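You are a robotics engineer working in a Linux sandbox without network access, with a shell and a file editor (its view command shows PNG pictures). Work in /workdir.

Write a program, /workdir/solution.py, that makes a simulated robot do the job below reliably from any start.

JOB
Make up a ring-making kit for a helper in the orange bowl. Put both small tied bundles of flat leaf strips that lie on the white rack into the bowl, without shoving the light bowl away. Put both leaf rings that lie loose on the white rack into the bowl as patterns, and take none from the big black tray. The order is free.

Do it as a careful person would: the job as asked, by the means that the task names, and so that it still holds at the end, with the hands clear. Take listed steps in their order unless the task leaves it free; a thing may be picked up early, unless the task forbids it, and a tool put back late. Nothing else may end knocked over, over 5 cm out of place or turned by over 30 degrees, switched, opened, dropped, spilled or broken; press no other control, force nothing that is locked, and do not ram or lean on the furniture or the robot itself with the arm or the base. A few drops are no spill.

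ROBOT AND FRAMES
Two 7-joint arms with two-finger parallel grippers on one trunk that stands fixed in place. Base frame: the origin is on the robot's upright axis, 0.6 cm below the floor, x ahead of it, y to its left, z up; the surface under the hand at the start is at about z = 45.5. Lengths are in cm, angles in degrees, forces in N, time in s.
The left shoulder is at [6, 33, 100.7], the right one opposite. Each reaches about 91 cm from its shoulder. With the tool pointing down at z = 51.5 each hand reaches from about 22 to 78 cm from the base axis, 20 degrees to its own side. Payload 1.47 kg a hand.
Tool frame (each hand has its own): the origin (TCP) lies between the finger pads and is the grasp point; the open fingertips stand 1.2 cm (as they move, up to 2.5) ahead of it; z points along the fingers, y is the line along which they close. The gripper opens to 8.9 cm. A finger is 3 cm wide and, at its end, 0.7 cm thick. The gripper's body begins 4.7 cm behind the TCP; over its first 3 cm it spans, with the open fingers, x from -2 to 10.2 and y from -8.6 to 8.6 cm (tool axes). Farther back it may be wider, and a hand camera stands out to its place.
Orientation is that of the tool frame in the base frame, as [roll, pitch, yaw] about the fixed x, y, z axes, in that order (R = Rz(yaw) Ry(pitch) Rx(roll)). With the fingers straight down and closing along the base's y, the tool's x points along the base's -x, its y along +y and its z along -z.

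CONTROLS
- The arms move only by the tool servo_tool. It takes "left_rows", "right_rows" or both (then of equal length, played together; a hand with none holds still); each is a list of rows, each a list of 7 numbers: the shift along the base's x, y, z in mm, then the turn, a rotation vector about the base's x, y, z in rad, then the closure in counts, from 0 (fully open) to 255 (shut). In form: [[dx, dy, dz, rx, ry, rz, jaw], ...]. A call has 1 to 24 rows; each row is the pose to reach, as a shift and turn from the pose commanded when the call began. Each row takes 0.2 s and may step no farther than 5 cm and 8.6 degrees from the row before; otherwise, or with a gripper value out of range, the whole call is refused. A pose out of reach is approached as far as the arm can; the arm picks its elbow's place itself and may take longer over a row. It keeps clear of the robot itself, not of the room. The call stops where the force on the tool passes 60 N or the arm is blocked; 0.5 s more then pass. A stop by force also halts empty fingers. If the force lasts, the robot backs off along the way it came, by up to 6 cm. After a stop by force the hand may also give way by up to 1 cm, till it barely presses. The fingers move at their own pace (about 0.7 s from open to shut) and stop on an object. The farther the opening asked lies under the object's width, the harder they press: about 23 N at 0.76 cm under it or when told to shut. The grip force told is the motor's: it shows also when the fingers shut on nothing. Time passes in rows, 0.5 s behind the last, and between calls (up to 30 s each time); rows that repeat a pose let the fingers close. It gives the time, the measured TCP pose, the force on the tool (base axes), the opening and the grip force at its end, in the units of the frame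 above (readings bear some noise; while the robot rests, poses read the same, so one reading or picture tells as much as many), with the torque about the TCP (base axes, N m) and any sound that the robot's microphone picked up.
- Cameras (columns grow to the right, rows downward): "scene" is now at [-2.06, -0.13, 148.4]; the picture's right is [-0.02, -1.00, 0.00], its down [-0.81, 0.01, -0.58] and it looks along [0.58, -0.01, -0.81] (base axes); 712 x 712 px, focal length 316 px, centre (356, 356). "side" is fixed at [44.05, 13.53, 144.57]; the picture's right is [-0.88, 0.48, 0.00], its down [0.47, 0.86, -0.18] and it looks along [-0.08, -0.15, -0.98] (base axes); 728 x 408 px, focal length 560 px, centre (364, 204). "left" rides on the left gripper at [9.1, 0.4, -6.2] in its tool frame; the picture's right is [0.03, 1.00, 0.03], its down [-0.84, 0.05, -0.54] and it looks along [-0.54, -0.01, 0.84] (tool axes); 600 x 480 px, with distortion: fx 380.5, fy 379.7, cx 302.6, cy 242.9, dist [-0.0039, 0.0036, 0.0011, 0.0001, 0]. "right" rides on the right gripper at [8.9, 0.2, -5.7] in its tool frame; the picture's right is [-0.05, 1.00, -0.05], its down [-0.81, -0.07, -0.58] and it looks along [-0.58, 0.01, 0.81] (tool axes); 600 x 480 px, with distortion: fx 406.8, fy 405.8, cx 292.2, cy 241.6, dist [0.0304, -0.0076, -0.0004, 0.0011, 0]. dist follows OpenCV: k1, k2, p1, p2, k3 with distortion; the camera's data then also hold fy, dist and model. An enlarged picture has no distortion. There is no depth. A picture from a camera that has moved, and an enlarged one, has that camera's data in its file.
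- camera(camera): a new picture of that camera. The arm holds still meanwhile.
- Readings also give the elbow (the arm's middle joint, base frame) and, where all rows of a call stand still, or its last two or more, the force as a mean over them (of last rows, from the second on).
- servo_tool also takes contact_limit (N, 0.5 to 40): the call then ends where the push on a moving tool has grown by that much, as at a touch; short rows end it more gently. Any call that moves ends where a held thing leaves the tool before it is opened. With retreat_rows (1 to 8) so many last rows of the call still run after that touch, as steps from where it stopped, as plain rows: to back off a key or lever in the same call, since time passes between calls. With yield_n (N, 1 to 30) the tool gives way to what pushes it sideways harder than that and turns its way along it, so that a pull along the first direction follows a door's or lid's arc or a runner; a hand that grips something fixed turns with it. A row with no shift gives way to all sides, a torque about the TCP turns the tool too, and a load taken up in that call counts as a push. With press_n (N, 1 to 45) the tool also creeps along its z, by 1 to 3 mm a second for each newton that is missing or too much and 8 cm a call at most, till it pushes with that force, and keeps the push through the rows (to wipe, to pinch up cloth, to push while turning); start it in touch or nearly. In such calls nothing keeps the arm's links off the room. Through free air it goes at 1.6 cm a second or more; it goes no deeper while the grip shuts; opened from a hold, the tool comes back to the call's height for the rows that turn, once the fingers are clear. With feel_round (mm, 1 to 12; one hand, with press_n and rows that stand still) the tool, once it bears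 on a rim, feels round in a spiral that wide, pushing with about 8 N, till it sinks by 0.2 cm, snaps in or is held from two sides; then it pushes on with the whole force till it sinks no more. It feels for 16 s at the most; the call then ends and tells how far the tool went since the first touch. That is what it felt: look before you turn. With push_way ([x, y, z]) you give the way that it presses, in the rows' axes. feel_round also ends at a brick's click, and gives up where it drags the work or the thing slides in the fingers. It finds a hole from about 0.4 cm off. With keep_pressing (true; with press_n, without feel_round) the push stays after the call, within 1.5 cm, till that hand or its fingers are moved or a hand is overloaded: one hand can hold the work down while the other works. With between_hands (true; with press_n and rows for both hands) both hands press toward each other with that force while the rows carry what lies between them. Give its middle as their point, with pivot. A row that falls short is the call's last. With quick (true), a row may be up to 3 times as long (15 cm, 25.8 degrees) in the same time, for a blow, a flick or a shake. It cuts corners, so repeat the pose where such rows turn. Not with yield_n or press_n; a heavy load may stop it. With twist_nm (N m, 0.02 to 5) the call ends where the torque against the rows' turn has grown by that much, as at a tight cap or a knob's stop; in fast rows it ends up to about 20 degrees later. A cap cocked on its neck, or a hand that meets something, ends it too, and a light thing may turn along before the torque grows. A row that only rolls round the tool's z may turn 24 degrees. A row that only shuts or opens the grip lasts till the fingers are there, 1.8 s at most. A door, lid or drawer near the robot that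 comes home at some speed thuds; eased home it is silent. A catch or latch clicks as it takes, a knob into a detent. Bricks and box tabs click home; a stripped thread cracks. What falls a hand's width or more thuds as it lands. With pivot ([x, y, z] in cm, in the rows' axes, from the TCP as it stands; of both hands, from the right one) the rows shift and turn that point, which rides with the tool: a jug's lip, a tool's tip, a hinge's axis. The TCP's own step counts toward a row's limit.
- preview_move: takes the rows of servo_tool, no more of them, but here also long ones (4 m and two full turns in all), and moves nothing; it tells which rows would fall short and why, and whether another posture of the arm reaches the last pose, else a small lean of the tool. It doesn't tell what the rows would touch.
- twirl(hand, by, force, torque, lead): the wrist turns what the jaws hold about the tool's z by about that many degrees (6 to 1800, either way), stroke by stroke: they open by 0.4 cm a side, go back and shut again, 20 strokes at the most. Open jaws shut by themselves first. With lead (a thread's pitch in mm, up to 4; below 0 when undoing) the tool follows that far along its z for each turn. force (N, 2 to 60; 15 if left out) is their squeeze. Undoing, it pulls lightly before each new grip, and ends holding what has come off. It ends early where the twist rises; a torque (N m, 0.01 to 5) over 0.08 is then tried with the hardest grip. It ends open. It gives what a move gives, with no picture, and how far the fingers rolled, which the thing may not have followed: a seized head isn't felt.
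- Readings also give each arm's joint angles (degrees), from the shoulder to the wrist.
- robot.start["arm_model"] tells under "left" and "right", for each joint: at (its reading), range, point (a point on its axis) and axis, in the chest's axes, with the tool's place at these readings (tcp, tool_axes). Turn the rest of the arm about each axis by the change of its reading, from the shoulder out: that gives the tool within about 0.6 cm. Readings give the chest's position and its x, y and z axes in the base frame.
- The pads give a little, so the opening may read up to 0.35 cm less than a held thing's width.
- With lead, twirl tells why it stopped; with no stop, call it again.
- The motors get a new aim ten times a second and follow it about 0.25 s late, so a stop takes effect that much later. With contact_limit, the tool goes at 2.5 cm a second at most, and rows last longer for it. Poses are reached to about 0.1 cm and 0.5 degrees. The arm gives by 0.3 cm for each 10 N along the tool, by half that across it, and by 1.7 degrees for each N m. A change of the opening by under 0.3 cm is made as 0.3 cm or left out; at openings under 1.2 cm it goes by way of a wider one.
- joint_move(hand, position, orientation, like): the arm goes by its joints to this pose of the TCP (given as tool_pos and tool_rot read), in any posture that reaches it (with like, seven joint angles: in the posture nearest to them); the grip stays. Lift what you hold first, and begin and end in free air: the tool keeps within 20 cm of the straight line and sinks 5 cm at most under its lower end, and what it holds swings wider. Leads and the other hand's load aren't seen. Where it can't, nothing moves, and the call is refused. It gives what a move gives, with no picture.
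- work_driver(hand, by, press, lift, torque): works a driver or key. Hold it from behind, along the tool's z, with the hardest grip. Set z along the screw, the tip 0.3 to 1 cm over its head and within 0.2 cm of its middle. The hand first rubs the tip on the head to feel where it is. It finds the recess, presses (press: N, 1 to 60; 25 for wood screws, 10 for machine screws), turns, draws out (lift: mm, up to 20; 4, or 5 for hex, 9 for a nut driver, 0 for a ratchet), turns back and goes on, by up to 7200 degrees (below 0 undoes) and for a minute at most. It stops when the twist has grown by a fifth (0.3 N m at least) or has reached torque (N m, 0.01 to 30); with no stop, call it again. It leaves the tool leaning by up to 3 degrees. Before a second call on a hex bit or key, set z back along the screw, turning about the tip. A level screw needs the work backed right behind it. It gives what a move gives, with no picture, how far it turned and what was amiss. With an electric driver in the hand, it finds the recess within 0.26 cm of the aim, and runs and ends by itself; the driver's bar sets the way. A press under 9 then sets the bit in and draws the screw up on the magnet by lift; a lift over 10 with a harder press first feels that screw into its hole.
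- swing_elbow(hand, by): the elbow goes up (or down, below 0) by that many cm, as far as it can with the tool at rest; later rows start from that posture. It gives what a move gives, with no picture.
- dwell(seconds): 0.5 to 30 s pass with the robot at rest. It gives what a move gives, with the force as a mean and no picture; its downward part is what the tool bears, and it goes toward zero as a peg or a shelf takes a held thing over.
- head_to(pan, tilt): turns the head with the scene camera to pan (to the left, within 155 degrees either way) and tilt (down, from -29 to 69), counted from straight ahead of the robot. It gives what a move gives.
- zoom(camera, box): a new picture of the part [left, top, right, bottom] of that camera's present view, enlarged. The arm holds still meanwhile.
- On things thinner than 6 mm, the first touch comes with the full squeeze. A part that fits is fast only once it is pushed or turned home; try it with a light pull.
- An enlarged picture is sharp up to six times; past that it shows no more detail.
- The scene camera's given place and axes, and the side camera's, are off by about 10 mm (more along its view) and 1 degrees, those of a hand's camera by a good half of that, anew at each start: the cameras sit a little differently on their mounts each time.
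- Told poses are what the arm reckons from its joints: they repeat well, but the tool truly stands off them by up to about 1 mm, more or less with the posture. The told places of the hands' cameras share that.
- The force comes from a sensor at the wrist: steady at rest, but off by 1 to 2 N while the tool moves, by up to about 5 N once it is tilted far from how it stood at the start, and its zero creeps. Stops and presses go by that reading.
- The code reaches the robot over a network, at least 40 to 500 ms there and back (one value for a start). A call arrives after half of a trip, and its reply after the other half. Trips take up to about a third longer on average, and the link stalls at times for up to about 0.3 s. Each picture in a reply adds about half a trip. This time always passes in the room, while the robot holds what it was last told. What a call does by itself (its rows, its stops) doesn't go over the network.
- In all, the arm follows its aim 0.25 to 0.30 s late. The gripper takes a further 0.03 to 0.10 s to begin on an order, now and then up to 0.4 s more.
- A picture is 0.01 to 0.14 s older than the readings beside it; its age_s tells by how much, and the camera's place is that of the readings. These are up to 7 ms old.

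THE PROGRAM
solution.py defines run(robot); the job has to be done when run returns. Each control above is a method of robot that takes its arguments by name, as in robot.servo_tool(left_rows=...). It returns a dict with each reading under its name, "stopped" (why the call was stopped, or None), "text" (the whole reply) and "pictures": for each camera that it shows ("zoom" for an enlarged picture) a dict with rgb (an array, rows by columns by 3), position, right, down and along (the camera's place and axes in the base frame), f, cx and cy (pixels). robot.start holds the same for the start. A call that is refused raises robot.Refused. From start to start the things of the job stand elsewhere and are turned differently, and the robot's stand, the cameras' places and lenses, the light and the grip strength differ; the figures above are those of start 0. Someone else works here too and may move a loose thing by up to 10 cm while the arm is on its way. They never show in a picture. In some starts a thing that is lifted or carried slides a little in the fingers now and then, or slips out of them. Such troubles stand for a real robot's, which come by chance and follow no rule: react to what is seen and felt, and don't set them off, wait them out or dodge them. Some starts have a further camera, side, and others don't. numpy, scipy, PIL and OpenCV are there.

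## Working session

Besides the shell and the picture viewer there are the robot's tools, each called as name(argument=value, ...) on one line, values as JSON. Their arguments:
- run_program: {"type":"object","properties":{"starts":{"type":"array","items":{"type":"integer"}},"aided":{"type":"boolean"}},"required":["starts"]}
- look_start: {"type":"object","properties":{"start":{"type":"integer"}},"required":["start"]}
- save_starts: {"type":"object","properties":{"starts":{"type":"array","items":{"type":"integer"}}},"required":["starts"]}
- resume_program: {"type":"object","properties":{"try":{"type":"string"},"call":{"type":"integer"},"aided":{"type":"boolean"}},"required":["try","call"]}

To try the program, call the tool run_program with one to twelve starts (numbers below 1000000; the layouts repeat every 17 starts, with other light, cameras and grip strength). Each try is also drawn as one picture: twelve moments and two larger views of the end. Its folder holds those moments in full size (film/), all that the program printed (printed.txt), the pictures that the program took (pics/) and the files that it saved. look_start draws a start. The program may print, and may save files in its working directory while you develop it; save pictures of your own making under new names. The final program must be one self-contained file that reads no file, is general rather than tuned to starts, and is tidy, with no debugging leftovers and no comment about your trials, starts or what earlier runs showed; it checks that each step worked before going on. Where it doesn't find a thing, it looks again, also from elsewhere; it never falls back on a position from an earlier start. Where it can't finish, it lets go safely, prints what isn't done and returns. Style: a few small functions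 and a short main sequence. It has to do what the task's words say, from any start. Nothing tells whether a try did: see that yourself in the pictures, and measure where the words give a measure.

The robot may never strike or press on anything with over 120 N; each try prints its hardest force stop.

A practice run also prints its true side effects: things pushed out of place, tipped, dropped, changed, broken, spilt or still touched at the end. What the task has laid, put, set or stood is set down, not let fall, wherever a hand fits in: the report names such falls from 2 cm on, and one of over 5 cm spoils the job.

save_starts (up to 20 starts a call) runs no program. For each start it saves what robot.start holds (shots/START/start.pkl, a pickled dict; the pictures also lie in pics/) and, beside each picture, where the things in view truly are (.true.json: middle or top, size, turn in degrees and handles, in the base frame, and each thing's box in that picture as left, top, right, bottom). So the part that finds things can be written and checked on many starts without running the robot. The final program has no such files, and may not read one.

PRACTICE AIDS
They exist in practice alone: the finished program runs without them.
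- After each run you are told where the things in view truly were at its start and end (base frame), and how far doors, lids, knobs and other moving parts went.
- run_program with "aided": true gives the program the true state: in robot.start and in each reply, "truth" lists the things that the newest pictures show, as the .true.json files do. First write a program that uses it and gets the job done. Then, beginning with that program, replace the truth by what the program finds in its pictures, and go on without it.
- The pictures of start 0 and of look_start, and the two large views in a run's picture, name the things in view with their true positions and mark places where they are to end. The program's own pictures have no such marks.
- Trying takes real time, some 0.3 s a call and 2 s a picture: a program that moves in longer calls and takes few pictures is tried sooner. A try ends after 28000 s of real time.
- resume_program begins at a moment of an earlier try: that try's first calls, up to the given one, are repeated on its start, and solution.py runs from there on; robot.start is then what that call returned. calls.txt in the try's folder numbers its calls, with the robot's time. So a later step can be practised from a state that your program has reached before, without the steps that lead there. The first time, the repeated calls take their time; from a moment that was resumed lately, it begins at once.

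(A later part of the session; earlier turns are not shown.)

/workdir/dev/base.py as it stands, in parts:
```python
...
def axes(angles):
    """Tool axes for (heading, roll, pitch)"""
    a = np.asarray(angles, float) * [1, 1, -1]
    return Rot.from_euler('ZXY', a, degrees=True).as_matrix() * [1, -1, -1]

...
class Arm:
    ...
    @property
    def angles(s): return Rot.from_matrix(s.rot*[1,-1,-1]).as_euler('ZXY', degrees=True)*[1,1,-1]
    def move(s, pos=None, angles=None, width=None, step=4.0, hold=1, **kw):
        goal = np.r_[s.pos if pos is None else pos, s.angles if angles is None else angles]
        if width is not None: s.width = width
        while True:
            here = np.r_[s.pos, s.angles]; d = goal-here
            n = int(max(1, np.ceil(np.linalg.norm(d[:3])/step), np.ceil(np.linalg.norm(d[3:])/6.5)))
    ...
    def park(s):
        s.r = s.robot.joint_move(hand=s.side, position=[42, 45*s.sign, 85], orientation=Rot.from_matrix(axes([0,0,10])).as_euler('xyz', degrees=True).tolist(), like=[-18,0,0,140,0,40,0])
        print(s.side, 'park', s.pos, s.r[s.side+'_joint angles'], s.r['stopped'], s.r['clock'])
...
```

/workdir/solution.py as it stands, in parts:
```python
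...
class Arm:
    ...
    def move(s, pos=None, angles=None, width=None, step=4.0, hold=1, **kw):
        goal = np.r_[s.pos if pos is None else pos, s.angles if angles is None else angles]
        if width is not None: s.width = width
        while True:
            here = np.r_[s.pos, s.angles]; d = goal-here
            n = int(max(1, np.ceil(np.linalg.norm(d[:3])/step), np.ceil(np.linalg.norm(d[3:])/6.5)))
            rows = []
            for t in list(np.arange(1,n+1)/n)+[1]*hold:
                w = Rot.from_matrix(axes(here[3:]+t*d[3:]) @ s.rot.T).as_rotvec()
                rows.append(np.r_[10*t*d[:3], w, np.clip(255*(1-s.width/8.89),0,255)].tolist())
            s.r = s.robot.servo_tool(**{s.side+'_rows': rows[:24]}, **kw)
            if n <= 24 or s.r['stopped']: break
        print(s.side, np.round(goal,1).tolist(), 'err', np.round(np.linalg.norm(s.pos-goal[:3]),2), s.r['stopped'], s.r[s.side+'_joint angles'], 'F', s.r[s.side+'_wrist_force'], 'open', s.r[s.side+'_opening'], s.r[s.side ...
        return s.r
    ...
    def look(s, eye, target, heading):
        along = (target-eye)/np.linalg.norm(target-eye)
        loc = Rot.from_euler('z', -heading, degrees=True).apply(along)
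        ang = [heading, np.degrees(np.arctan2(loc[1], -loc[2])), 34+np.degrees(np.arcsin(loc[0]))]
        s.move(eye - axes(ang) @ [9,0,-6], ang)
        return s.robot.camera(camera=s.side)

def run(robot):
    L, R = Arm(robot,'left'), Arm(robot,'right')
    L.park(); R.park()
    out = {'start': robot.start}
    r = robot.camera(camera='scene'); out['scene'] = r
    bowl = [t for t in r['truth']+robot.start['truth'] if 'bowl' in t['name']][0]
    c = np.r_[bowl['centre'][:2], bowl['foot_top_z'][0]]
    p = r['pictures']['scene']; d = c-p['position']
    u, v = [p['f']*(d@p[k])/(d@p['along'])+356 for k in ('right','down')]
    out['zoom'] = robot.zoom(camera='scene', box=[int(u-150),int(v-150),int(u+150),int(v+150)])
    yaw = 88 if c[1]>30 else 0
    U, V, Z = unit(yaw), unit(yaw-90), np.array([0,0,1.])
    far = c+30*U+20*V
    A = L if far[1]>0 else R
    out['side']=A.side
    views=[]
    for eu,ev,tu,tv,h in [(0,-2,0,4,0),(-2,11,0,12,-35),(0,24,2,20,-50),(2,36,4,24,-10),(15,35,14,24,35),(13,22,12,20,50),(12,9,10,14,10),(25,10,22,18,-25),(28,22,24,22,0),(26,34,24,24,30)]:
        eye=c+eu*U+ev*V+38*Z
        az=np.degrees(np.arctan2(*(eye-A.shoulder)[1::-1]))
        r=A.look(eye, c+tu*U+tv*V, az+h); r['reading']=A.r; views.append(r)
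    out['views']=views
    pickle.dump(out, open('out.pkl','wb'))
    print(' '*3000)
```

run_program(starts=[0,10,8], aided=true)

```text
start 0: the program ran to its end; ended at 31 s after 24 calls; force stops 0; side effects: none; picture: runs/008_start0/film.png
truly, at the start (base frame, cm): fresh strip bundle middle [37.6, -5.1, 46.9], turned 9.0 degrees; orange bowl middle [38.2, 19.8, 48.8], turned -86.0 degrees; fresh strip bundle middle [36.8, 4.2, 46.9], turned -178.0 degrees; leaf ring middle [52.4, -2.6, 47.2], turned -81.0 degrees; leaf ring middle [68.7, -2.6, 47.4], turned -89.0 degrees; leaf strip middle [65.4, 23.5, 57.4], turned -120.0 degrees; leaf strip middle [68.7, 23.5, 57.8], turned -69.0 degrees; leaf strip middle [68.8, 31.0, 57.6], turned -84.0 degrees; leaf strip middle [61.7, 25.9, 54.7], turned -88.0 degrees; leaf strip middle [68.6, 32.6, 57.4], turned -67.0 degrees; leaf ring middle [57.4, -29.3, 53.8], turned -6.0 degrees; leaf strip middle [69.0, 34.4, 57.9], turned -111.0 degrees; leaf strip middle [65.3, 36.8, 57.1], turned -86.0 degrees; leaf ring middle [48.5, -17.2, 53.0], turned 173.0 degrees; leaf ring middle [57.1, -20.6, 51.3], turned -156.0 degrees; leaf ring middle [69.9, -23.2, 54.3], turned 84.0 degrees
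truly, at the end (base frame, cm): fresh strip bundle middle [37.6, -5.1, 46.9], turned 9.0 degrees; orange bowl middle [38.2, 19.8, 48.8], turned -86.0 degrees; fresh strip bundle middle [36.8, 4.2, 46.9], turned -178.0 degrees; leaf ring middle [52.4, -2.6, 47.2], turned -81.0 degrees; leaf ring middle [68.7, -2.6, 47.4], turned -89.0 degrees; leaf ring middle [69.9, -23.2, 54.3], turned 84.0 degrees; leaf ring middle [57.1, -20.6, 51.3], turned -156.0 degrees; leaf ring middle [56.1, -14.5, 50.6], turned 90.0 degrees; leaf ring middle [48.5, -17.2, 53.0], turned 173.0 degrees; leaf ring middle [52.2, -19.9, 51.2], turned 42.0 degrees; leaf ring middle [71.3, -18.1, 51.5], turned 54.0 degrees; leaf ring middle [68.6, -21.0, 51.0], turned -120.0 degrees; leaf ring middle [61.5, -25.8, 51.6], turned -123.0 degrees; leaf ring middle [67.8, -15.2, 49.7], turned 26.0 degrees; leaf ring middle [57.4, -29.3, 53.8], turned -6.0 degrees; leaf ring middle [56.2, -25.2, 51.5], turned 121.0 degrees

start 10: the program ran to its end; ended at 34 s after 24 calls; force stops 0; side effects: none; picture: runs/008_start10/film.png
truly, at the start (base frame, cm): fresh strip bundle middle [60.8, 37.1, 45.3], turned 67.0 degrees; orange bowl middle [38.9, 35.6, 47.1], turned -2.0 degrees; fresh strip bundle middle [52.0, 35.4, 45.3], turned 74.0 degrees; leaf ring middle [61.2, 50.9, 45.8], turned 2.0 degrees; leaf ring middle [63.1, 64.3, 45.8], turned -2.0 degrees; leaf strip middle [35.4, 58.7, 52.6], turned -1.0 degrees; leaf strip middle [37.8, 62.0, 55.2], turned -32.0 degrees; leaf strip middle [26.8, 59.7, 52.4], turned 7.0 degrees; leaf strip middle [25.2, 62.4, 54.9], turned 2.0 degrees; leaf strip middle [37.8, 65.3, 55.5], turned 19.0 degrees; leaf strip middle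 [31.0, 65.6, 55.4], turned 4.0 degrees; leaf strip middle [29.5, 65.5, 55.2], turned 21.0 degrees; cabbage seedling middle [23.6, 46.1, 53.1], turned -2.0 degrees; cabbage seedling middle [25.9, 46.5, 50.7], turned -2.0 degrees; leaf strip middle [27.7, 65.9, 55.7], turned -23.0 degrees; long-leaved seedling middle [23.5, 41.0, 53.1], turned -2.0 degrees
truly, at the end (base frame, cm): fresh strip bundle middle [60.8, 37.1, 45.3], turned 67.0 degrees; orange bowl middle [38.9, 35.6, 47.1], turned -2.0 degrees; fresh strip bundle middle [52.0, 35.4, 45.3], turned 74.0 degrees; leaf ring middle [61.2, 50.9, 45.8], turned 2.0 degrees; leaf ring middle [63.1, 64.3, 45.8], turned -2.0 degrees; leaf ring middle [74.0, 51.7, 48.9], turned 177.0 degrees; leaf ring middle [76.3, 44.3, 51.2], turned -99.0 degrees; leaf ring middle [82.9, 64.6, 52.4], turned 172.0 degrees; leaf ring middle [79.9, 52.4, 49.6], turned -69.0 degrees; leaf ring middle [75.1, 62.9, 48.1], turned 114.0 degrees; leaf ring middle [78.0, 66.1, 49.8], turned 142.0 degrees; leaf ring middle [79.0, 47.7, 49.5], turned 130.0 degrees; leaf ring middle [80.7, 63.4, 49.3], turned -32.0 degrees; leaf ring middle [75.1, 57.7, 46.0], turned -99.0 degrees; leaf ring middle [74.2, 45.4, 48.0], turned -48.0 degrees; leaf ring middle [81.4, 59.3, 48.0], turned -69.0 degrees

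start 8: the program ran to its end; ended at 30 s after 24 calls; force stops 0; side effects: none; picture: runs/008_start8/film.png
truly, at the start (base frame, cm): fresh strip bundle middle [39.3, 0.5, 41.7], turned 180.0 degrees; orange bowl middle [37.9, 21.8, 43.4], turned -75.0 degrees; fresh strip bundle middle [40.9, 8.0, 41.7], turned 9.0 degrees; leaf ring middle [55.0, 0.8, 42.0], turned -97.0 degrees; leaf ring middle [68.9, 3.4, 42.0], turned -86.0 degrees; leaf ring middle [48.2, -17.0, 48.4], turned 11.0 degrees; leaf ring middle [47.5, -23.6, 49.1], turned -155.0 degrees; leaf ring middle [52.3, -11.7, 47.1], turned 179.0 degrees; leaf strip middle [59.8, 27.5, 48.7], turned -82.0 degrees; leaf strip middle [63.2, 25.8, 51.2], turned -114.0 degrees; leaf ring middle [54.3, -22.3, 47.5], turned 175.0 degrees; leaf ring middle [47.8, -12.6, 46.2], turned 72.0 degrees; leaf ring middle [50.7, -14.4, 45.2], turned 28.0 degrees; leaf ring middle [55.8, -13.7, 45.5], turned 48.0 degrees; leaf ring middle [46.0, -19.7, 46.2], turned -140.0 degrees; leaf ring middle [61.3, -21.5, 47.9], turned 0.0 degrees
truly, at the end (base frame, cm): fresh strip bundle middle [39.3, 0.5, 41.7], turned 180.0 degrees; orange bowl middle [37.9, 21.8, 43.4], turned -75.0 degrees; fresh strip bundle middle [40.9, 8.0, 41.7], turned 9.0 degrees; leaf ring middle [55.0, 0.8, 42.0], turned -97.0 degrees; leaf ring middle [68.9, 3.4, 42.0], turned -86.0 degrees; leaf ring middle [52.3, -11.7, 47.1], turned 179.0 degrees; leaf ring middle [60.2, -13.9, 45.6], turned -150.0 degrees; leaf ring middle [58.7, -8.6, 45.0], turned 96.0 degrees; leaf ring middle [55.8, -13.7, 45.5], turned 48.0 degrees; leaf ring middle [61.3, -21.5, 47.9], turned 0.0 degrees; leaf ring middle [48.2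, -17.0, 48.4], turned 11.0 degrees; leaf ring middle [71.7, -15.0, 48.2], turned 90.0 degrees; leaf ring middle [59.8, -18.0, 45.7], turned 128.0 degrees; leaf ring middle [64.6, -18.0, 45.9], turned -117.0 degrees; leaf ring middle [53.0, -9.7, 44.2], turned -130.0 degrees; leaf ring middle [54.3, -22.3, 47.5], turned 175.0 degrees
```

```bash
cd /workdir; ls runs runs/008*; for d in runs/008* runs/009* runs/010*; do cut -c1-130 $d/printed.txt; done
```

```text
runs:
002_start10
004_start0
005_start0
006_start0
007_start0
008_start0
008_start10
008_start8

runs/008_start0:
calls.txt
film
film.png
out.pkl
pics
printed.txt
solution.py

runs/008_start10:
calls.txt
film
film.png
out.pkl
pics
printed.txt
solution.py

runs/008_start8:
calls.txt
film
film.png
out.pkl
pics
printed.txt
solution.py
left park [41.98 45.03 84.98] [-3.7, -11.8, -16.5, 153.7, 0.2, 28.2, -20.4] None 3.4
right park [ 42.04 -44.97  85.03] [-2.6, -12.0, -17.6, 153.8, -0.1, 28.1, -19.8] None 6.7
right [36.1, 16.8, 74.2, 59.6, -4.6, 26.3] err 0.11 None [38.0, 36.6, 16.0, 115.7, -78.1, 8.9, 63.6] F [0.0, -0.6, 0.3] open 8.87 
right [32.9, 7.2, 73.3, 19.2, -2.4, 36.4] err 0.06 None [46.8, 25.4, 14.0, 132.5, -102.2, 30.1, 134.2] F [0.0, -0.9, -0.2] open 8.
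right [34.7, -2.6, 73.4, -8.2, 6.4, 36.1] err 0.06 None [41.7, 18.4, 12.2, 143.2, -99.7, 32.2, 157.2] F [-0.1, -1.0, -0.4] open 8.
right [36.8, -14.2, 73.4, 16.2, 16.1, 41.6] err 0.08 None [-38.2, 21.9, 58.3, 159.3, -174.3, 33.6, 175.1] F [0.1, -1.1, -0.2] open
right [50.6, -15.6, 73.0, 55.7, 10.5, 46.4] err 0.12 None [-49.4, 63.5, 54.0, 114.1, -176.5, -11.6, 105.4] F [0.3, -1.5, 0.3] open
right [50.5, -5.8, 73.3, 84.3, 1.8, 36.8] err 0.08 None [-12.5, 55.9, 33.6, 93.9, -161.1, -29.5, 86.5] F [0.4, -0.7, 0.4] open 8.8
right [47.3, 6.2, 74.2, 54.7, -1.9, 26.2] err 0.06 None [44.6, 41.9, -10.7, 97.3, -139.8, -19.8, 127.6] F [-0.2, -0.6, 0.2] open 8
right [58.4, 7.0, 74.2, 11.8, -10.8, 27.3] err 1.63 None [71.8, 92.5, -91.9, 57.5, -94.7, -62.6, 176.1] F [-0.2, -1.0, -0.3] open 
right [61.5, -4.1, 73.9, 27.1, 2.7, 28.7] err 0.18 None [64.3, 85.6, -80.6, 87.6, -69.0, -65.5, 123.4] F [-0.1, -0.8, 0.2] open 8.
right [60.9, -14.6, 73.2, 47.9, 12.2, 42.9] err 0.06 None [44.2, 84.5, -66.7, 96.0, -52.2, -86.4, 76.7] F [0.2, -0.9, 0.3] open 8.
                                                                                                                                  
left park [42.02 44.95 84.98] [-5.1, -11.8, -14.9, 153.7, 0.8, 28.3, -20.9] None 4.3
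right park [ 41.95 -44.98  84.97] [-0.9, -12.2, -19.5, 154.0, -1.0, 28.0, -19.3] None 7.5
left [34.4, 35.3, 71.5, 4.9, -1.1, 42.9] err 0.13 None [50.0, -72.1, -132.3, 172.3, -175.0, 44.8, 75.9] F [1.3, -0.5, 1.8] open 8.
left [46.7, 36.1, 72.0, -34.7, 3.3, 33.6] err 0.1 None [91.0, -55.9, -125.3, 140.3, -124.5, 10.7, 36.2] F [1.1, -0.7, 1.3] open 8.
left [59.2, 38.4, 72.5, -48.2, -2.3, 27.7] err 0.06 None [106.4, -62.7, -121.5, 119.3, -57.5, 25.9, -30.3] F [0.5, -0.5, 0.9] open
left [68.1, 37.4, 73.7, -7.2, 1.4, 16.3] err 0.04 None [137.2, -51.4, -138.3, 102.3, -58.3, 30.7, 25.0] F [0.3, 0.0, 1.0] open 8.8
left [69.1, 46.1, 73.2, 48.5, 11.7, 22.7] err 0.07 None [147.7, -54.5, -144.6, 88.4, -69.8, 54.7, 82.8] F [0.3, -0.1, 0.2] open 8.
left [59.1, 43.9, 72.2, 65.0, 2.2, 31.4] err 0.12 None [142.4, -41.1, -144.1, 116.3, -85.7, 48.1, 124.6] F [0.8, -0.3, 0.1] open 8
left [46.0, 44.7, 71.7, 28.6, -6.4, 38.9] err 0.12 None [114.6, -27.7, -137.7, 145.7, -157.6, 28.6, 154.2] F [1.5, -0.9, 1.8] open
left [47.8, 58.8, 71.5, 6.9, -6.3, 45.0] err 0.05 None [79.9, -59.4, -127.4, 120.1, -176.2, 2.8, 112.4] F [1.5, -1.3, 2.1] open 8.
left [58.2, 59.9, 72.3, 28.1, -5.2, 31.0] err 0.06 None [126.4, -43.6, -162.1, 108.7, -106.7, 0.3, 92.6] F [0.5, -0.4, 1.6] open 8
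left [68.9, 56.7, 73.1, 52.0, 10.3, 23.0] err 0.05 None [141.5, -56.1, -148.7, 83.9, -67.5, 49.5, 75.9] F [0.4, -0.1, 0.3] open 8.
                                                                                                                                  
left park [41.98 45.04 85.04] [-2.3, -12.1, -18.0, 153.8, -0.5, 28.2, -19.9] None 3.1
right park [ 42.01 -45.03  85.06] [-4.9, -11.9, -15.3, 153.7, 0.6, 28.4, -20.4] None 6.3
left [34.0, 23.4, 68.4, -16.1, -8.6, 36.5] err 0.1 None [52.1, 20.5, -29.0, 164.4, 165.5, 41.2, -151.2] F [-0.1, -0.2, 0.0] open 8
left [35.1, 14.4, 68.3, -71.6, 2.4, 36.4] err 0.03 None [55.6, 24.8, -28.9, 153.6, 127.0, 41.8, -166.1] F [-0.1, -0.2, 0.0] open 8
left [39.0, 2.9, 69.0, -97.8, 2.2, 27.6] err 0.04 None [61.0, 31.3, -22.2, 133.0, 93.3, 32.2, -142.7] F [-0.1, -0.2, 0.1] open 8.8
left [38.5, -7.7, 70.0, -64.3, 10.4, 19.6] err 0.05 None [77.5, 38.8, -14.4, 123.0, 77.5, -2.2, -76.3] F [0.0, 0.0, 0.0] open 8.87
left [48.6, -9.8, 69.2, -9.6, 15.7, 29.9] err 0.08 None [106.1, 77.5, -59.1, 101.5, 53.4, 30.2, 18.1] F [-0.4, -0.4, -0.1] open 8.
left [46.6, -0.6, 68.6, 13.5, 3.3, 33.2] err 0.03 None [111.8, 75.0, -57.8, 117.7, 67.8, 24.3, 29.5] F [-0.1, -0.3, -0.3] open 8.8
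left [45.4, 12.5, 68.7, -14.7, -8.0, 33.0] err 0.09 None [109.6, 71.1, -62.1, 142.0, 140.8, 46.2, -69.0] F [-0.1, -0.5, 0.0] open 
left [59.2, 12.6, 68.4, -45.4, -11.5, 39.3] err 0.09 None [77.2, 84.7, -69.5, 119.1, 135.5, 81.6, -93.3] F [-0.2, -0.5, 0.2] open 
left [61.3, 1.8, 68.9, -29.0, -2.9, 28.7] err 0.11 None [88.8, 88.3, -71.5, 103.6, 119.5, 54.7, -55.9] F [0.0, -0.1, -0.2] open 8.
left [59.3, -9.2, 69.2, -8.0, 14.2, 29.1] err 0.07 None [93.9, 99.7, -79.5, 81.1, 79.8, 50.4, 7.8] F [-0.1, -0.4, -0.3] open 8.87 
                                                                                                                                  cut: 'runs/009*/printed.txt': No such file or directory
cut: 'runs/010*/printed.txt': No such file or directory
```

```bash
cd /workdir; python3 - <<'E'
s=open('dev/base.py').read()
s=s.replace("""    def angles(s): return Rot.from_matrix(s.rot*[1,-1,-1]).as_euler('ZXY', degrees=True)*[1,1,-1]
""","""    def angles(s):
        a = Rot.from_matrix(s.rot*[1,-1,-1]).as_euler('ZXY', degrees=True)*[1,1,-1]
        az = s.bearing(s.pos); a[0] = az+(a[0]-az+180)%360-180
        return a
    def bearing(s, p): return np.degrees(np.arctan2(p[1]-s.shoulder[1], p[0]-s.shoulder[0]))
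""").replace("axes([0,0,10])","axes([-100*s.sign,0,0])").replace("[-18,0,0,140,0,40,0]","[-18*s.sign*s.sign,0,0,140,0,40,-118]")
open('dev/base.py','w').write(s)
t=open('solution.py').read()
t=t[t.index('def run(robot)'):]
import re
t=re.sub(r"in \[\(0,-2,0,4,0\).*\]:","in [(0,-1,0,3,130),(-2,11,0,11,95),(0,23,2,20,60),(2,35,4,24,95),(14,34,14,24,125),(12,22,12,20,135),(12,9,10,12,100),(23,9,22,16,50),(25,21,24,22,45),(24,33,24,24,60)]:",t).replace('az+h','az-A.sign*h').replace("    print(' '*3000)\n","")
open('solution.py','w').write(s+'\n'+t)
E
```

```text
(no output)
```

run_program(starts=[0,10,8], aided=true)

```text
start 0: the program ran to its end; ended at 27 s after 24 calls; force stops 0; side effects: none; picture: runs/009_start0/film.png
truly, at the start (base frame, cm): fresh strip bundle middle [37.6, -5.1, 46.9], turned 9.0 degrees; orange bowl middle [38.2, 19.8, 48.8], turned -86.0 degrees; fresh strip bundle middle [36.8, 4.2, 46.9], turned -178.0 degrees; leaf ring middle [52.4, -2.6, 47.2], turned -81.0 degrees; leaf ring middle [68.7, -2.6, 47.4], turned -89.0 degrees; leaf strip middle [65.4, 23.5, 57.4], turned -120.0 degrees; leaf strip middle [68.7, 23.5, 57.8], turned -69.0 degrees; leaf strip middle [68.8, 31.0, 57.6], turned -84.0 degrees; leaf strip middle [61.7, 25.9, 54.7], turned -88.0 degrees; leaf strip middle [68.6, 32.6, 57.4], turned -67.0 degrees; leaf ring middle [57.4, -29.3, 53.8], turned -6.0 degrees; leaf strip middle [69.0, 34.4, 57.9], turned -111.0 degrees; leaf strip middle [65.3, 36.8, 57.1], turned -86.0 degrees; leaf ring middle [48.5, -17.2, 53.0], turned 173.0 degrees; leaf ring middle [57.1, -20.6, 51.3], turned -156.0 degrees; leaf ring middle [69.9, -23.2, 54.3], turned 84.0 degrees
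truly, at the end (base frame, cm): fresh strip bundle middle [37.6, -5.1, 46.9], turned 9.0 degrees; orange bowl middle [38.2, 19.8, 48.8], turned -86.0 degrees; fresh strip bundle middle [36.8, 4.2, 46.9], turned -178.0 degrees; leaf ring middle [52.4, -2.6, 47.2], turned -81.0 degrees; leaf ring middle [68.7, -2.6, 47.4], turned -89.0 degrees; leaf ring middle [69.9, -23.2, 54.3], turned 84.0 degrees; leaf ring middle [57.1, -20.6, 51.3], turned -156.0 degrees; leaf ring middle [56.1, -14.5, 50.6], turned 90.0 degrees; leaf ring middle [71.3, -18.1, 51.5], turned 54.0 degrees; leaf ring middle [68.6, -21.0, 51.0], turned -120.0 degrees; leaf ring middle [48.5, -17.2, 53.0], turned 173.0 degrees; leaf ring middle [61.5, -25.8, 51.6], turned -123.0 degrees; leaf ring middle [67.8, -15.2, 49.7], turned 26.0 degrees; leaf ring middle [52.2, -19.9, 51.2], turned 42.0 degrees; leaf ring middle [57.4, -29.3, 53.8], turned -6.0 degrees; leaf ring middle [56.2, -25.2, 51.5], turned 121.0 degrees
left park [41.98 44.98 85.05] [-17.4, -6.4, -1.0, 145.2, -0.1, 41.2, -118.0] None 1.9
right park [ 41.96 -45.01  84.99] [-23.1, -6.5, 4.6, 145.5, 1.2, 40.8, -119.4] None 3.8
right [42.3, 20.4, 73.5, 189.1, 5.9, 34.9] err 4.45 None [39.7, 79.4, 24.6, 30.1, -4.7, 98.9, -131.1] F [0.0, 0.4, -0.7] open 8.87 0.0
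right [40.2, 6.7, 73.7, 149.2, -1.5, 31.4] err 0.04 None [14.6, 42.2, 27.1, 106.1, 16.1, 47.6, -124.4] F [0.3, 0.1, 0.2] open 8.87 0.1
right [39.6, -6.4, 73.3, 102.8, -3.9, 37.7] err 0.04 None [-18.4, 29.9, 46.6, 140.5, 64.2, 16.8, -143.8] F [0.3, -0.3, 0.5] open 8.87 0.0
right [43.0, -15.7, 73.1, 122.5, -11.3, 46.0] err 0.06 None [-29.2, 34.7, 34.7, 130.8, 38.6, 43.3, -157.9] F [0.3, -0.5, 0.3] open 8.87 0.1
right [55.7, -13.8, 73.3, 147.1, -12.5, 41.9] err 0.05 None [-12.8, 55.5, 27.4, 85.7, 12.7, 69.6, -150.5] F [0.5, 0.0, 0.1] open 8.87 0.2
right [54.2, -2.4, 73.5, 169.9, -3.0, 34.5] err 0.03 None [9.0, 63.9, 26.0, 63.8, -1.0, 82.3, -143.3] F [0.3, 0.4, -0.1] open 8.87 0.1
right [53.0, 7.6, 73.5, 144.7, 5.4, 33.9] err 0.06 None [17.5, 66.4, 24.7, 59.7, 6.3, 75.1, -114.2] F [0.0, 0.3, 0.0] open 8.87 0.2
right [60.8, 5.0, 74.4, 88.4, 1.2, 23.5] err 0.06 None [19.9, 49.3, 13.1, 88.2, 19.8, 34.0, -75.9] F [0.2, -0.3, 0.2] open 8.87 0.0
right [61.8, -5.4, 73.6, 74.1, 1.0, 32.1] err 0.05 None [0.9, 44.2, 23.8, 105.7, 36.8, 19.2, -91.7] F [0.4, -0.7, 0.7] open 8.87 0.2
right [61.4, -14.8, 72.8, 79.4, 2.5, 47.1] err 0.08 None [-26.6, 50.3, 37.6, 108.7, 42.9, 28.1, -118.4] F [0.5, -1.1, 0.4] open 8.87 0.0

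start 10: the program ran to its end; ended at 35 s after 24 calls; force stops 0; side effects: none; picture: runs/009_start10/film.png
truly, at the start (base frame, cm): fresh strip bundle middle [60.8, 37.1, 45.3], turned 67.0 degrees; orange bowl middle [38.9, 35.6, 47.1], turned -2.0 degrees; fresh strip bundle middle [52.0, 35.4, 45.3], turned 74.0 degrees; leaf ring middle [61.2, 50.9, 45.8], turned 2.0 degrees; leaf ring middle [63.1, 64.3, 45.8], turned -2.0 degrees; leaf strip middle [35.4, 58.7, 52.6], turned -1.0 degrees; leaf strip middle [37.8, 62.0, 55.2], turned -32.0 degrees; leaf strip middle [26.8, 59.7, 52.4], turned 7.0 degrees; leaf strip middle [25.2, 62.4, 54.9], turned 2.0 degrees; leaf strip middle [37.8, 65.3, 55.5], turned 19.0 degrees; leaf strip middle [31.0, 65.6, 55.4], turned 4.0 degrees; leaf strip middle [29.5, 65.5, 55.2], turned 21.0 degrees; cabbage seedling middle [23.6, 46.1, 53.1], turned -2.0 degrees; cabbage seedling middle [25.9, 46.5, 50.7], turned -2.0 degrees; leaf strip middle [27.7, 65.9, 55.7], turned -23.0 degrees; long-leaved seedling middle [23.5, 41.0, 53.1], turned -2.0 degrees
truly, at the end (base frame, cm): fresh strip bundle middle [60.8, 37.1, 45.3], turned 67.0 degrees; orange bowl middle [38.9, 35.6, 47.1], turned -2.0 degrees; fresh strip bundle middle [52.0, 35.4, 45.3], turned 74.0 degrees; leaf ring middle [61.2, 50.9, 45.8], turned 2.0 degrees; leaf ring middle [63.1, 64.3, 45.8], turned -2.0 degrees; leaf ring middle [82.9, 64.6, 52.4], turned 172.0 degrees; leaf ring middle [78.0, 66.1, 49.8], turned 142.0 degrees; leaf ring middle [75.1, 62.9, 48.1], turned 114.0 degrees; leaf ring middle [74.0, 51.7, 48.9], turned 177.0 degrees; leaf ring middle [76.3, 72.3, 50.5], turned -130.0 degrees; leaf ring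 middle [75.1, 68.8, 48.3], turned 40.0 degrees; leaf ring middle [80.7, 63.4, 49.3], turned -32.0 degrees; leaf ring middle [80.0, 69.7, 49.6], turned -57.0 degrees; leaf ring middle [79.9, 52.4, 49.6], turned -69.0 degrees; leaf ring middle [75.1, 57.7, 46.0], turned -99.0 degrees; leaf ring middle [81.4, 59.3, 48.0], turned -69.0 degrees
left park [42.03 45.   84.98] [-22.6, -6.2, 4.3, 145.1, 0.6, 41.2, -118.5] None 6.2
right park [ 42.14 -44.92  84.98] [-11.2, -6.1, -7.1, 145.0, -1.3, 41.1, -117.2] None 9.0
left [41.3, 39.0, 72.3, -125.3, 5.0, 30.7] err 0.09 None [-21.4, 24.7, 1.1, 131.0, 26.3, 51.3, -168.8] F [-0.5, 0.6, -0.8] open 8.89 0.0
left [50.2, 37.8, 72.2, -94.7, -0.1, 31.0] err 0.06 None [-19.0, 30.7, 1.7, 121.5, 38.8, 47.6, -143.4] F [0.5, 0.0, -0.2] open 8.89 0.0
left [59.0, 38.8, 72.4, -58.2, -2.1, 29.0] err 0.03 None [-15.2, 34.3, 2.2, 116.3, 53.9, 33.6, -117.8] F [0.4, -0.3, 0.4] open 8.89 0.0
left [71.4, 41.1, 72.6, -92.2, -16.2, 31.1] err 1.66 None [-16.6, 77.7, -0.5, 34.5, 27.0, 89.6, -106.1] F [-0.2, 0.3, -0.7] open 8.89 0.1
left [72.3, 52.3, 72.0, -112.1, -13.9, 39.0] err 11.47 None [-17.1, 86.5, -1.5, 18.5, 27.6, 96.8, -103.9] F [-0.3, -0.1, -0.5] open 8.89 0.0
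left [62.9, 50.4, 71.9, -121.0, -2.6, 35.5] err 0.1 None [-25.9, 81.6, 5.6, 27.9, 12.7, 101.3, -144.4] F [-0.7, 0.4, -0.9] open 8.89 0.1
left [48.5, 50.8, 71.8, -81.4, 3.9, 37.8] err 0.09 None [-46.1, 36.5, 10.3, 115.5, 37.2, 51.6, -149.2] F [0.7, -0.2, 0.3] open 8.89 0.0
left [46.7, 59.3, 71.4, -19.4, 1.7, 44.4] err 0.05 None [-59.5, 31.8, 16.3, 129.3, 92.6, 30.8, -154.1] F [1.1, -0.9, 1.7] open 8.89 0.0
left [57.1, 60.9, 71.9, -18.9, -1.0, 35.9] err 0.05 None [-44.2, 39.7, 12.0, 111.6, 70.8, 23.0, -120.0] F [1.1, -0.8, 1.7] open 8.89 0.1
left [67.3, 61.1, 73.0, -39.1, -8.1, 23.4] err 0.03 None [-30.2, 59.1, -2.3, 68.6, 32.6, 56.4, -88.2] F [0.2, -0.1, 0.4] open 8.89 0.0

start 8: the program ran to its end; ended at 27 s after 24 calls; force stops 0; side effects: none; picture: runs/009_start8/film.png
truly, at the start (base frame, cm): fresh strip bundle middle [39.3, 0.5, 41.7], turned 180.0 degrees; orange bowl middle [37.9, 21.8, 43.4], turned -75.0 degrees; fresh strip bundle middle [40.9, 8.0, 41.7], turned 9.0 degrees; leaf ring middle [55.0, 0.8, 42.0], turned -97.0 degrees; leaf ring middle [68.9, 3.4, 42.0], turned -86.0 degrees; leaf ring middle [48.2, -17.0, 48.4], turned 11.0 degrees; leaf ring middle [47.5, -23.6, 49.1], turned -155.0 degrees; leaf ring middle [52.3, -11.7, 47.1], turned 179.0 degrees; leaf strip middle [59.8, 27.5, 48.7], turned -82.0 degrees; leaf strip middle [63.2, 25.8, 51.2], turned -114.0 degrees; leaf ring middle [54.3, -22.3, 47.5], turned 175.0 degrees; leaf ring middle [47.8, -12.6, 46.2], turned 72.0 degrees; leaf ring middle [50.7, -14.4, 45.2], turned 28.0 degrees; leaf ring middle [55.8, -13.7, 45.5], turned 48.0 degrees; leaf ring middle [46.0, -19.7, 46.2], turned -140.0 degrees; leaf ring middle [61.3, -21.5, 47.9],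 turned 0.0 degrees
truly, at the end (base frame, cm): fresh strip bundle middle [39.3, 0.5, 41.7], turned 180.0 degrees; orange bowl middle [37.9, 21.8, 43.4], turned -75.0 degrees; fresh strip bundle middle [40.9, 8.0, 41.7], turned 9.0 degrees; leaf ring middle [55.0, 0.8, 42.0], turned -97.0 degrees; leaf ring middle [68.9, 3.4, 42.0], turned -86.0 degrees; leaf ring middle [58.7, -8.6, 45.0], turned 96.0 degrees; leaf ring middle [71.7, -15.0, 48.2], turned 90.0 degrees; leaf ring middle [52.3, -11.7, 47.1], turned 179.0 degrees; leaf ring middle [60.2, -13.9, 45.6], turned -150.0 degrees; leaf ring middle [72.4, -10.3, 45.8], turned 61.0 degrees; leaf ring middle [69.1, -8.0, 44.2], turned 32.0 degrees; leaf ring middle [55.8, -13.7, 45.5], turned 48.0 degrees; leaf ring middle [70.3, -13.1, 45.4], turned -114.0 degrees; leaf ring middle [64.6, -18.0, 45.9], turned -117.0 degrees; leaf ring middle [59.8, -18.0, 45.7], turned 128.0 degrees; leaf ring middle [61.3, -21.5, 47.9], turned 0.0 degrees
left park [42.08 44.96 84.95] [-23.0, -6.2, 4.7, 145.2, 1.1, 41.0, -119.2] None 2.3
right park [ 41.97 -45.09  85.04] [-19.7, -6.4, 1.2, 145.3, 0.2, 41.0, -118.7] None 4.0
left [41.4, 23.9, 68.3, -147.7, 5.1, 37.2] err 0.09 None [-9.0, 36.3, 11.0, 123.4, 21.4, 52.4, -165.8] F [-0.1, -0.3, 0.1] open 8.87 0.0
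left [39.1, 13.9, 68.7, -131.6, 2.3, 32.0] err 0.06 None [-1.9, 31.2, 19.0, 134.0, 36.2, 34.8, -149.8] F [0.0, 0.0, 0.2] open 8.87 0.1
left [39.6, 3.5, 68.9, -107.0, 1.6, 28.8] err 0.06 None [7.4, 33.4, 28.3, 133.7, 58.4, 14.5, -133.5] F [0.1, -0.1, 0.0] open 8.87 0.0
left [43.9, -8.5, 69.7, -148.7, -12.4, 23.2] err 0.04 None [33.1, 54.9, 10.4, 81.3, 11.2, 63.7, -112.2] F [-0.4, 0.0, 0.0] open 8.87 0.0
left [55.9, -9.0, 69.0, -169.6, -14.5, 31.4] err 5.46 None [33.6, 82.4, 11.0, 30.1, 5.4, 93.9, -120.3] F [-0.4, -0.2, 0.2] open 8.87 0.0
left [54.0, 0.9, 68.5, -172.1, -3.0, 33.6] err 0.05 None [20.4, 72.2, 13.7, 51.7, 4.0, 85.7, -144.3] F [-0.4, -0.2, -0.1] open 8.87 0.1
left [51.7, 15.4, 68.1, -124.7, 0.1, 39.4] err 0.03 None [-3.4, 47.4, 12.6, 103.9, 31.3, 54.0, -142.5] F [0.0, -0.3, 0.4] open 8.87 0.1
left [59.2, 14.8, 68.0, -70.2, -5.0, 43.3] err 0.09 None [-9.8, 47.5, 21.3, 110.6, 71.8, 27.3, -131.1] F [-0.2, -0.1, 0.0] open 8.87 0.0
left [61.5, 4.5, 68.4, -74.5, -1.9, 35.0] err 0.16 None [9.7, 50.5, 15.3, 100.0, 58.1, 21.3, -109.9] F [0.0, -0.3, 0.1] open 8.87 0.0
left [62.5, -4.9, 69.7, -98.3, -2.0, 20.8] err 0.12 None [28.8, 60.3, 0.2, 72.8, 28.8, 45.1, -89.2] F [0.1, -0.2, 0.1] open 8.87 0.1
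```

```bash
cd /workdir; python3 - <<'E'
s=open('solution.py').read()
s=s.replace("        print(s.side","        pass #print(s.side")
s=s.replace("""        loc = Rot.from_euler('z', -heading, degrees=True).apply(along)
        ang = [heading, np.degrees(np.arctan2(loc[1], -loc[2])), 34+np.degrees(np.arcsin(loc[0]))]
        s.move(eye - axes(ang) @ [9,0,-6], ang)
""","""        for k in range(10):
            loc = Rot.from_euler('z', -heading, degrees=True).apply(along)
            ang = [heading, np.degrees(np.arctan2(loc[1], -loc[2])), 34+np.degrees(np.arcsin(loc[0]))]
            p = eye - axes(ang) @ [9,0,-6]; z=axes(ang)[:,2]
            d = p-24.7*z-s.shoulder
            if np.hypot(d@z, np.linalg.norm(np.cross(d,z))-7.6)<61: break
            heading += 10*s.sign
        s.move(p, ang)
""")
open('solution.py','w').write(s)
E
cp solution.py dev/collect.py
```

```text
(no output)
```

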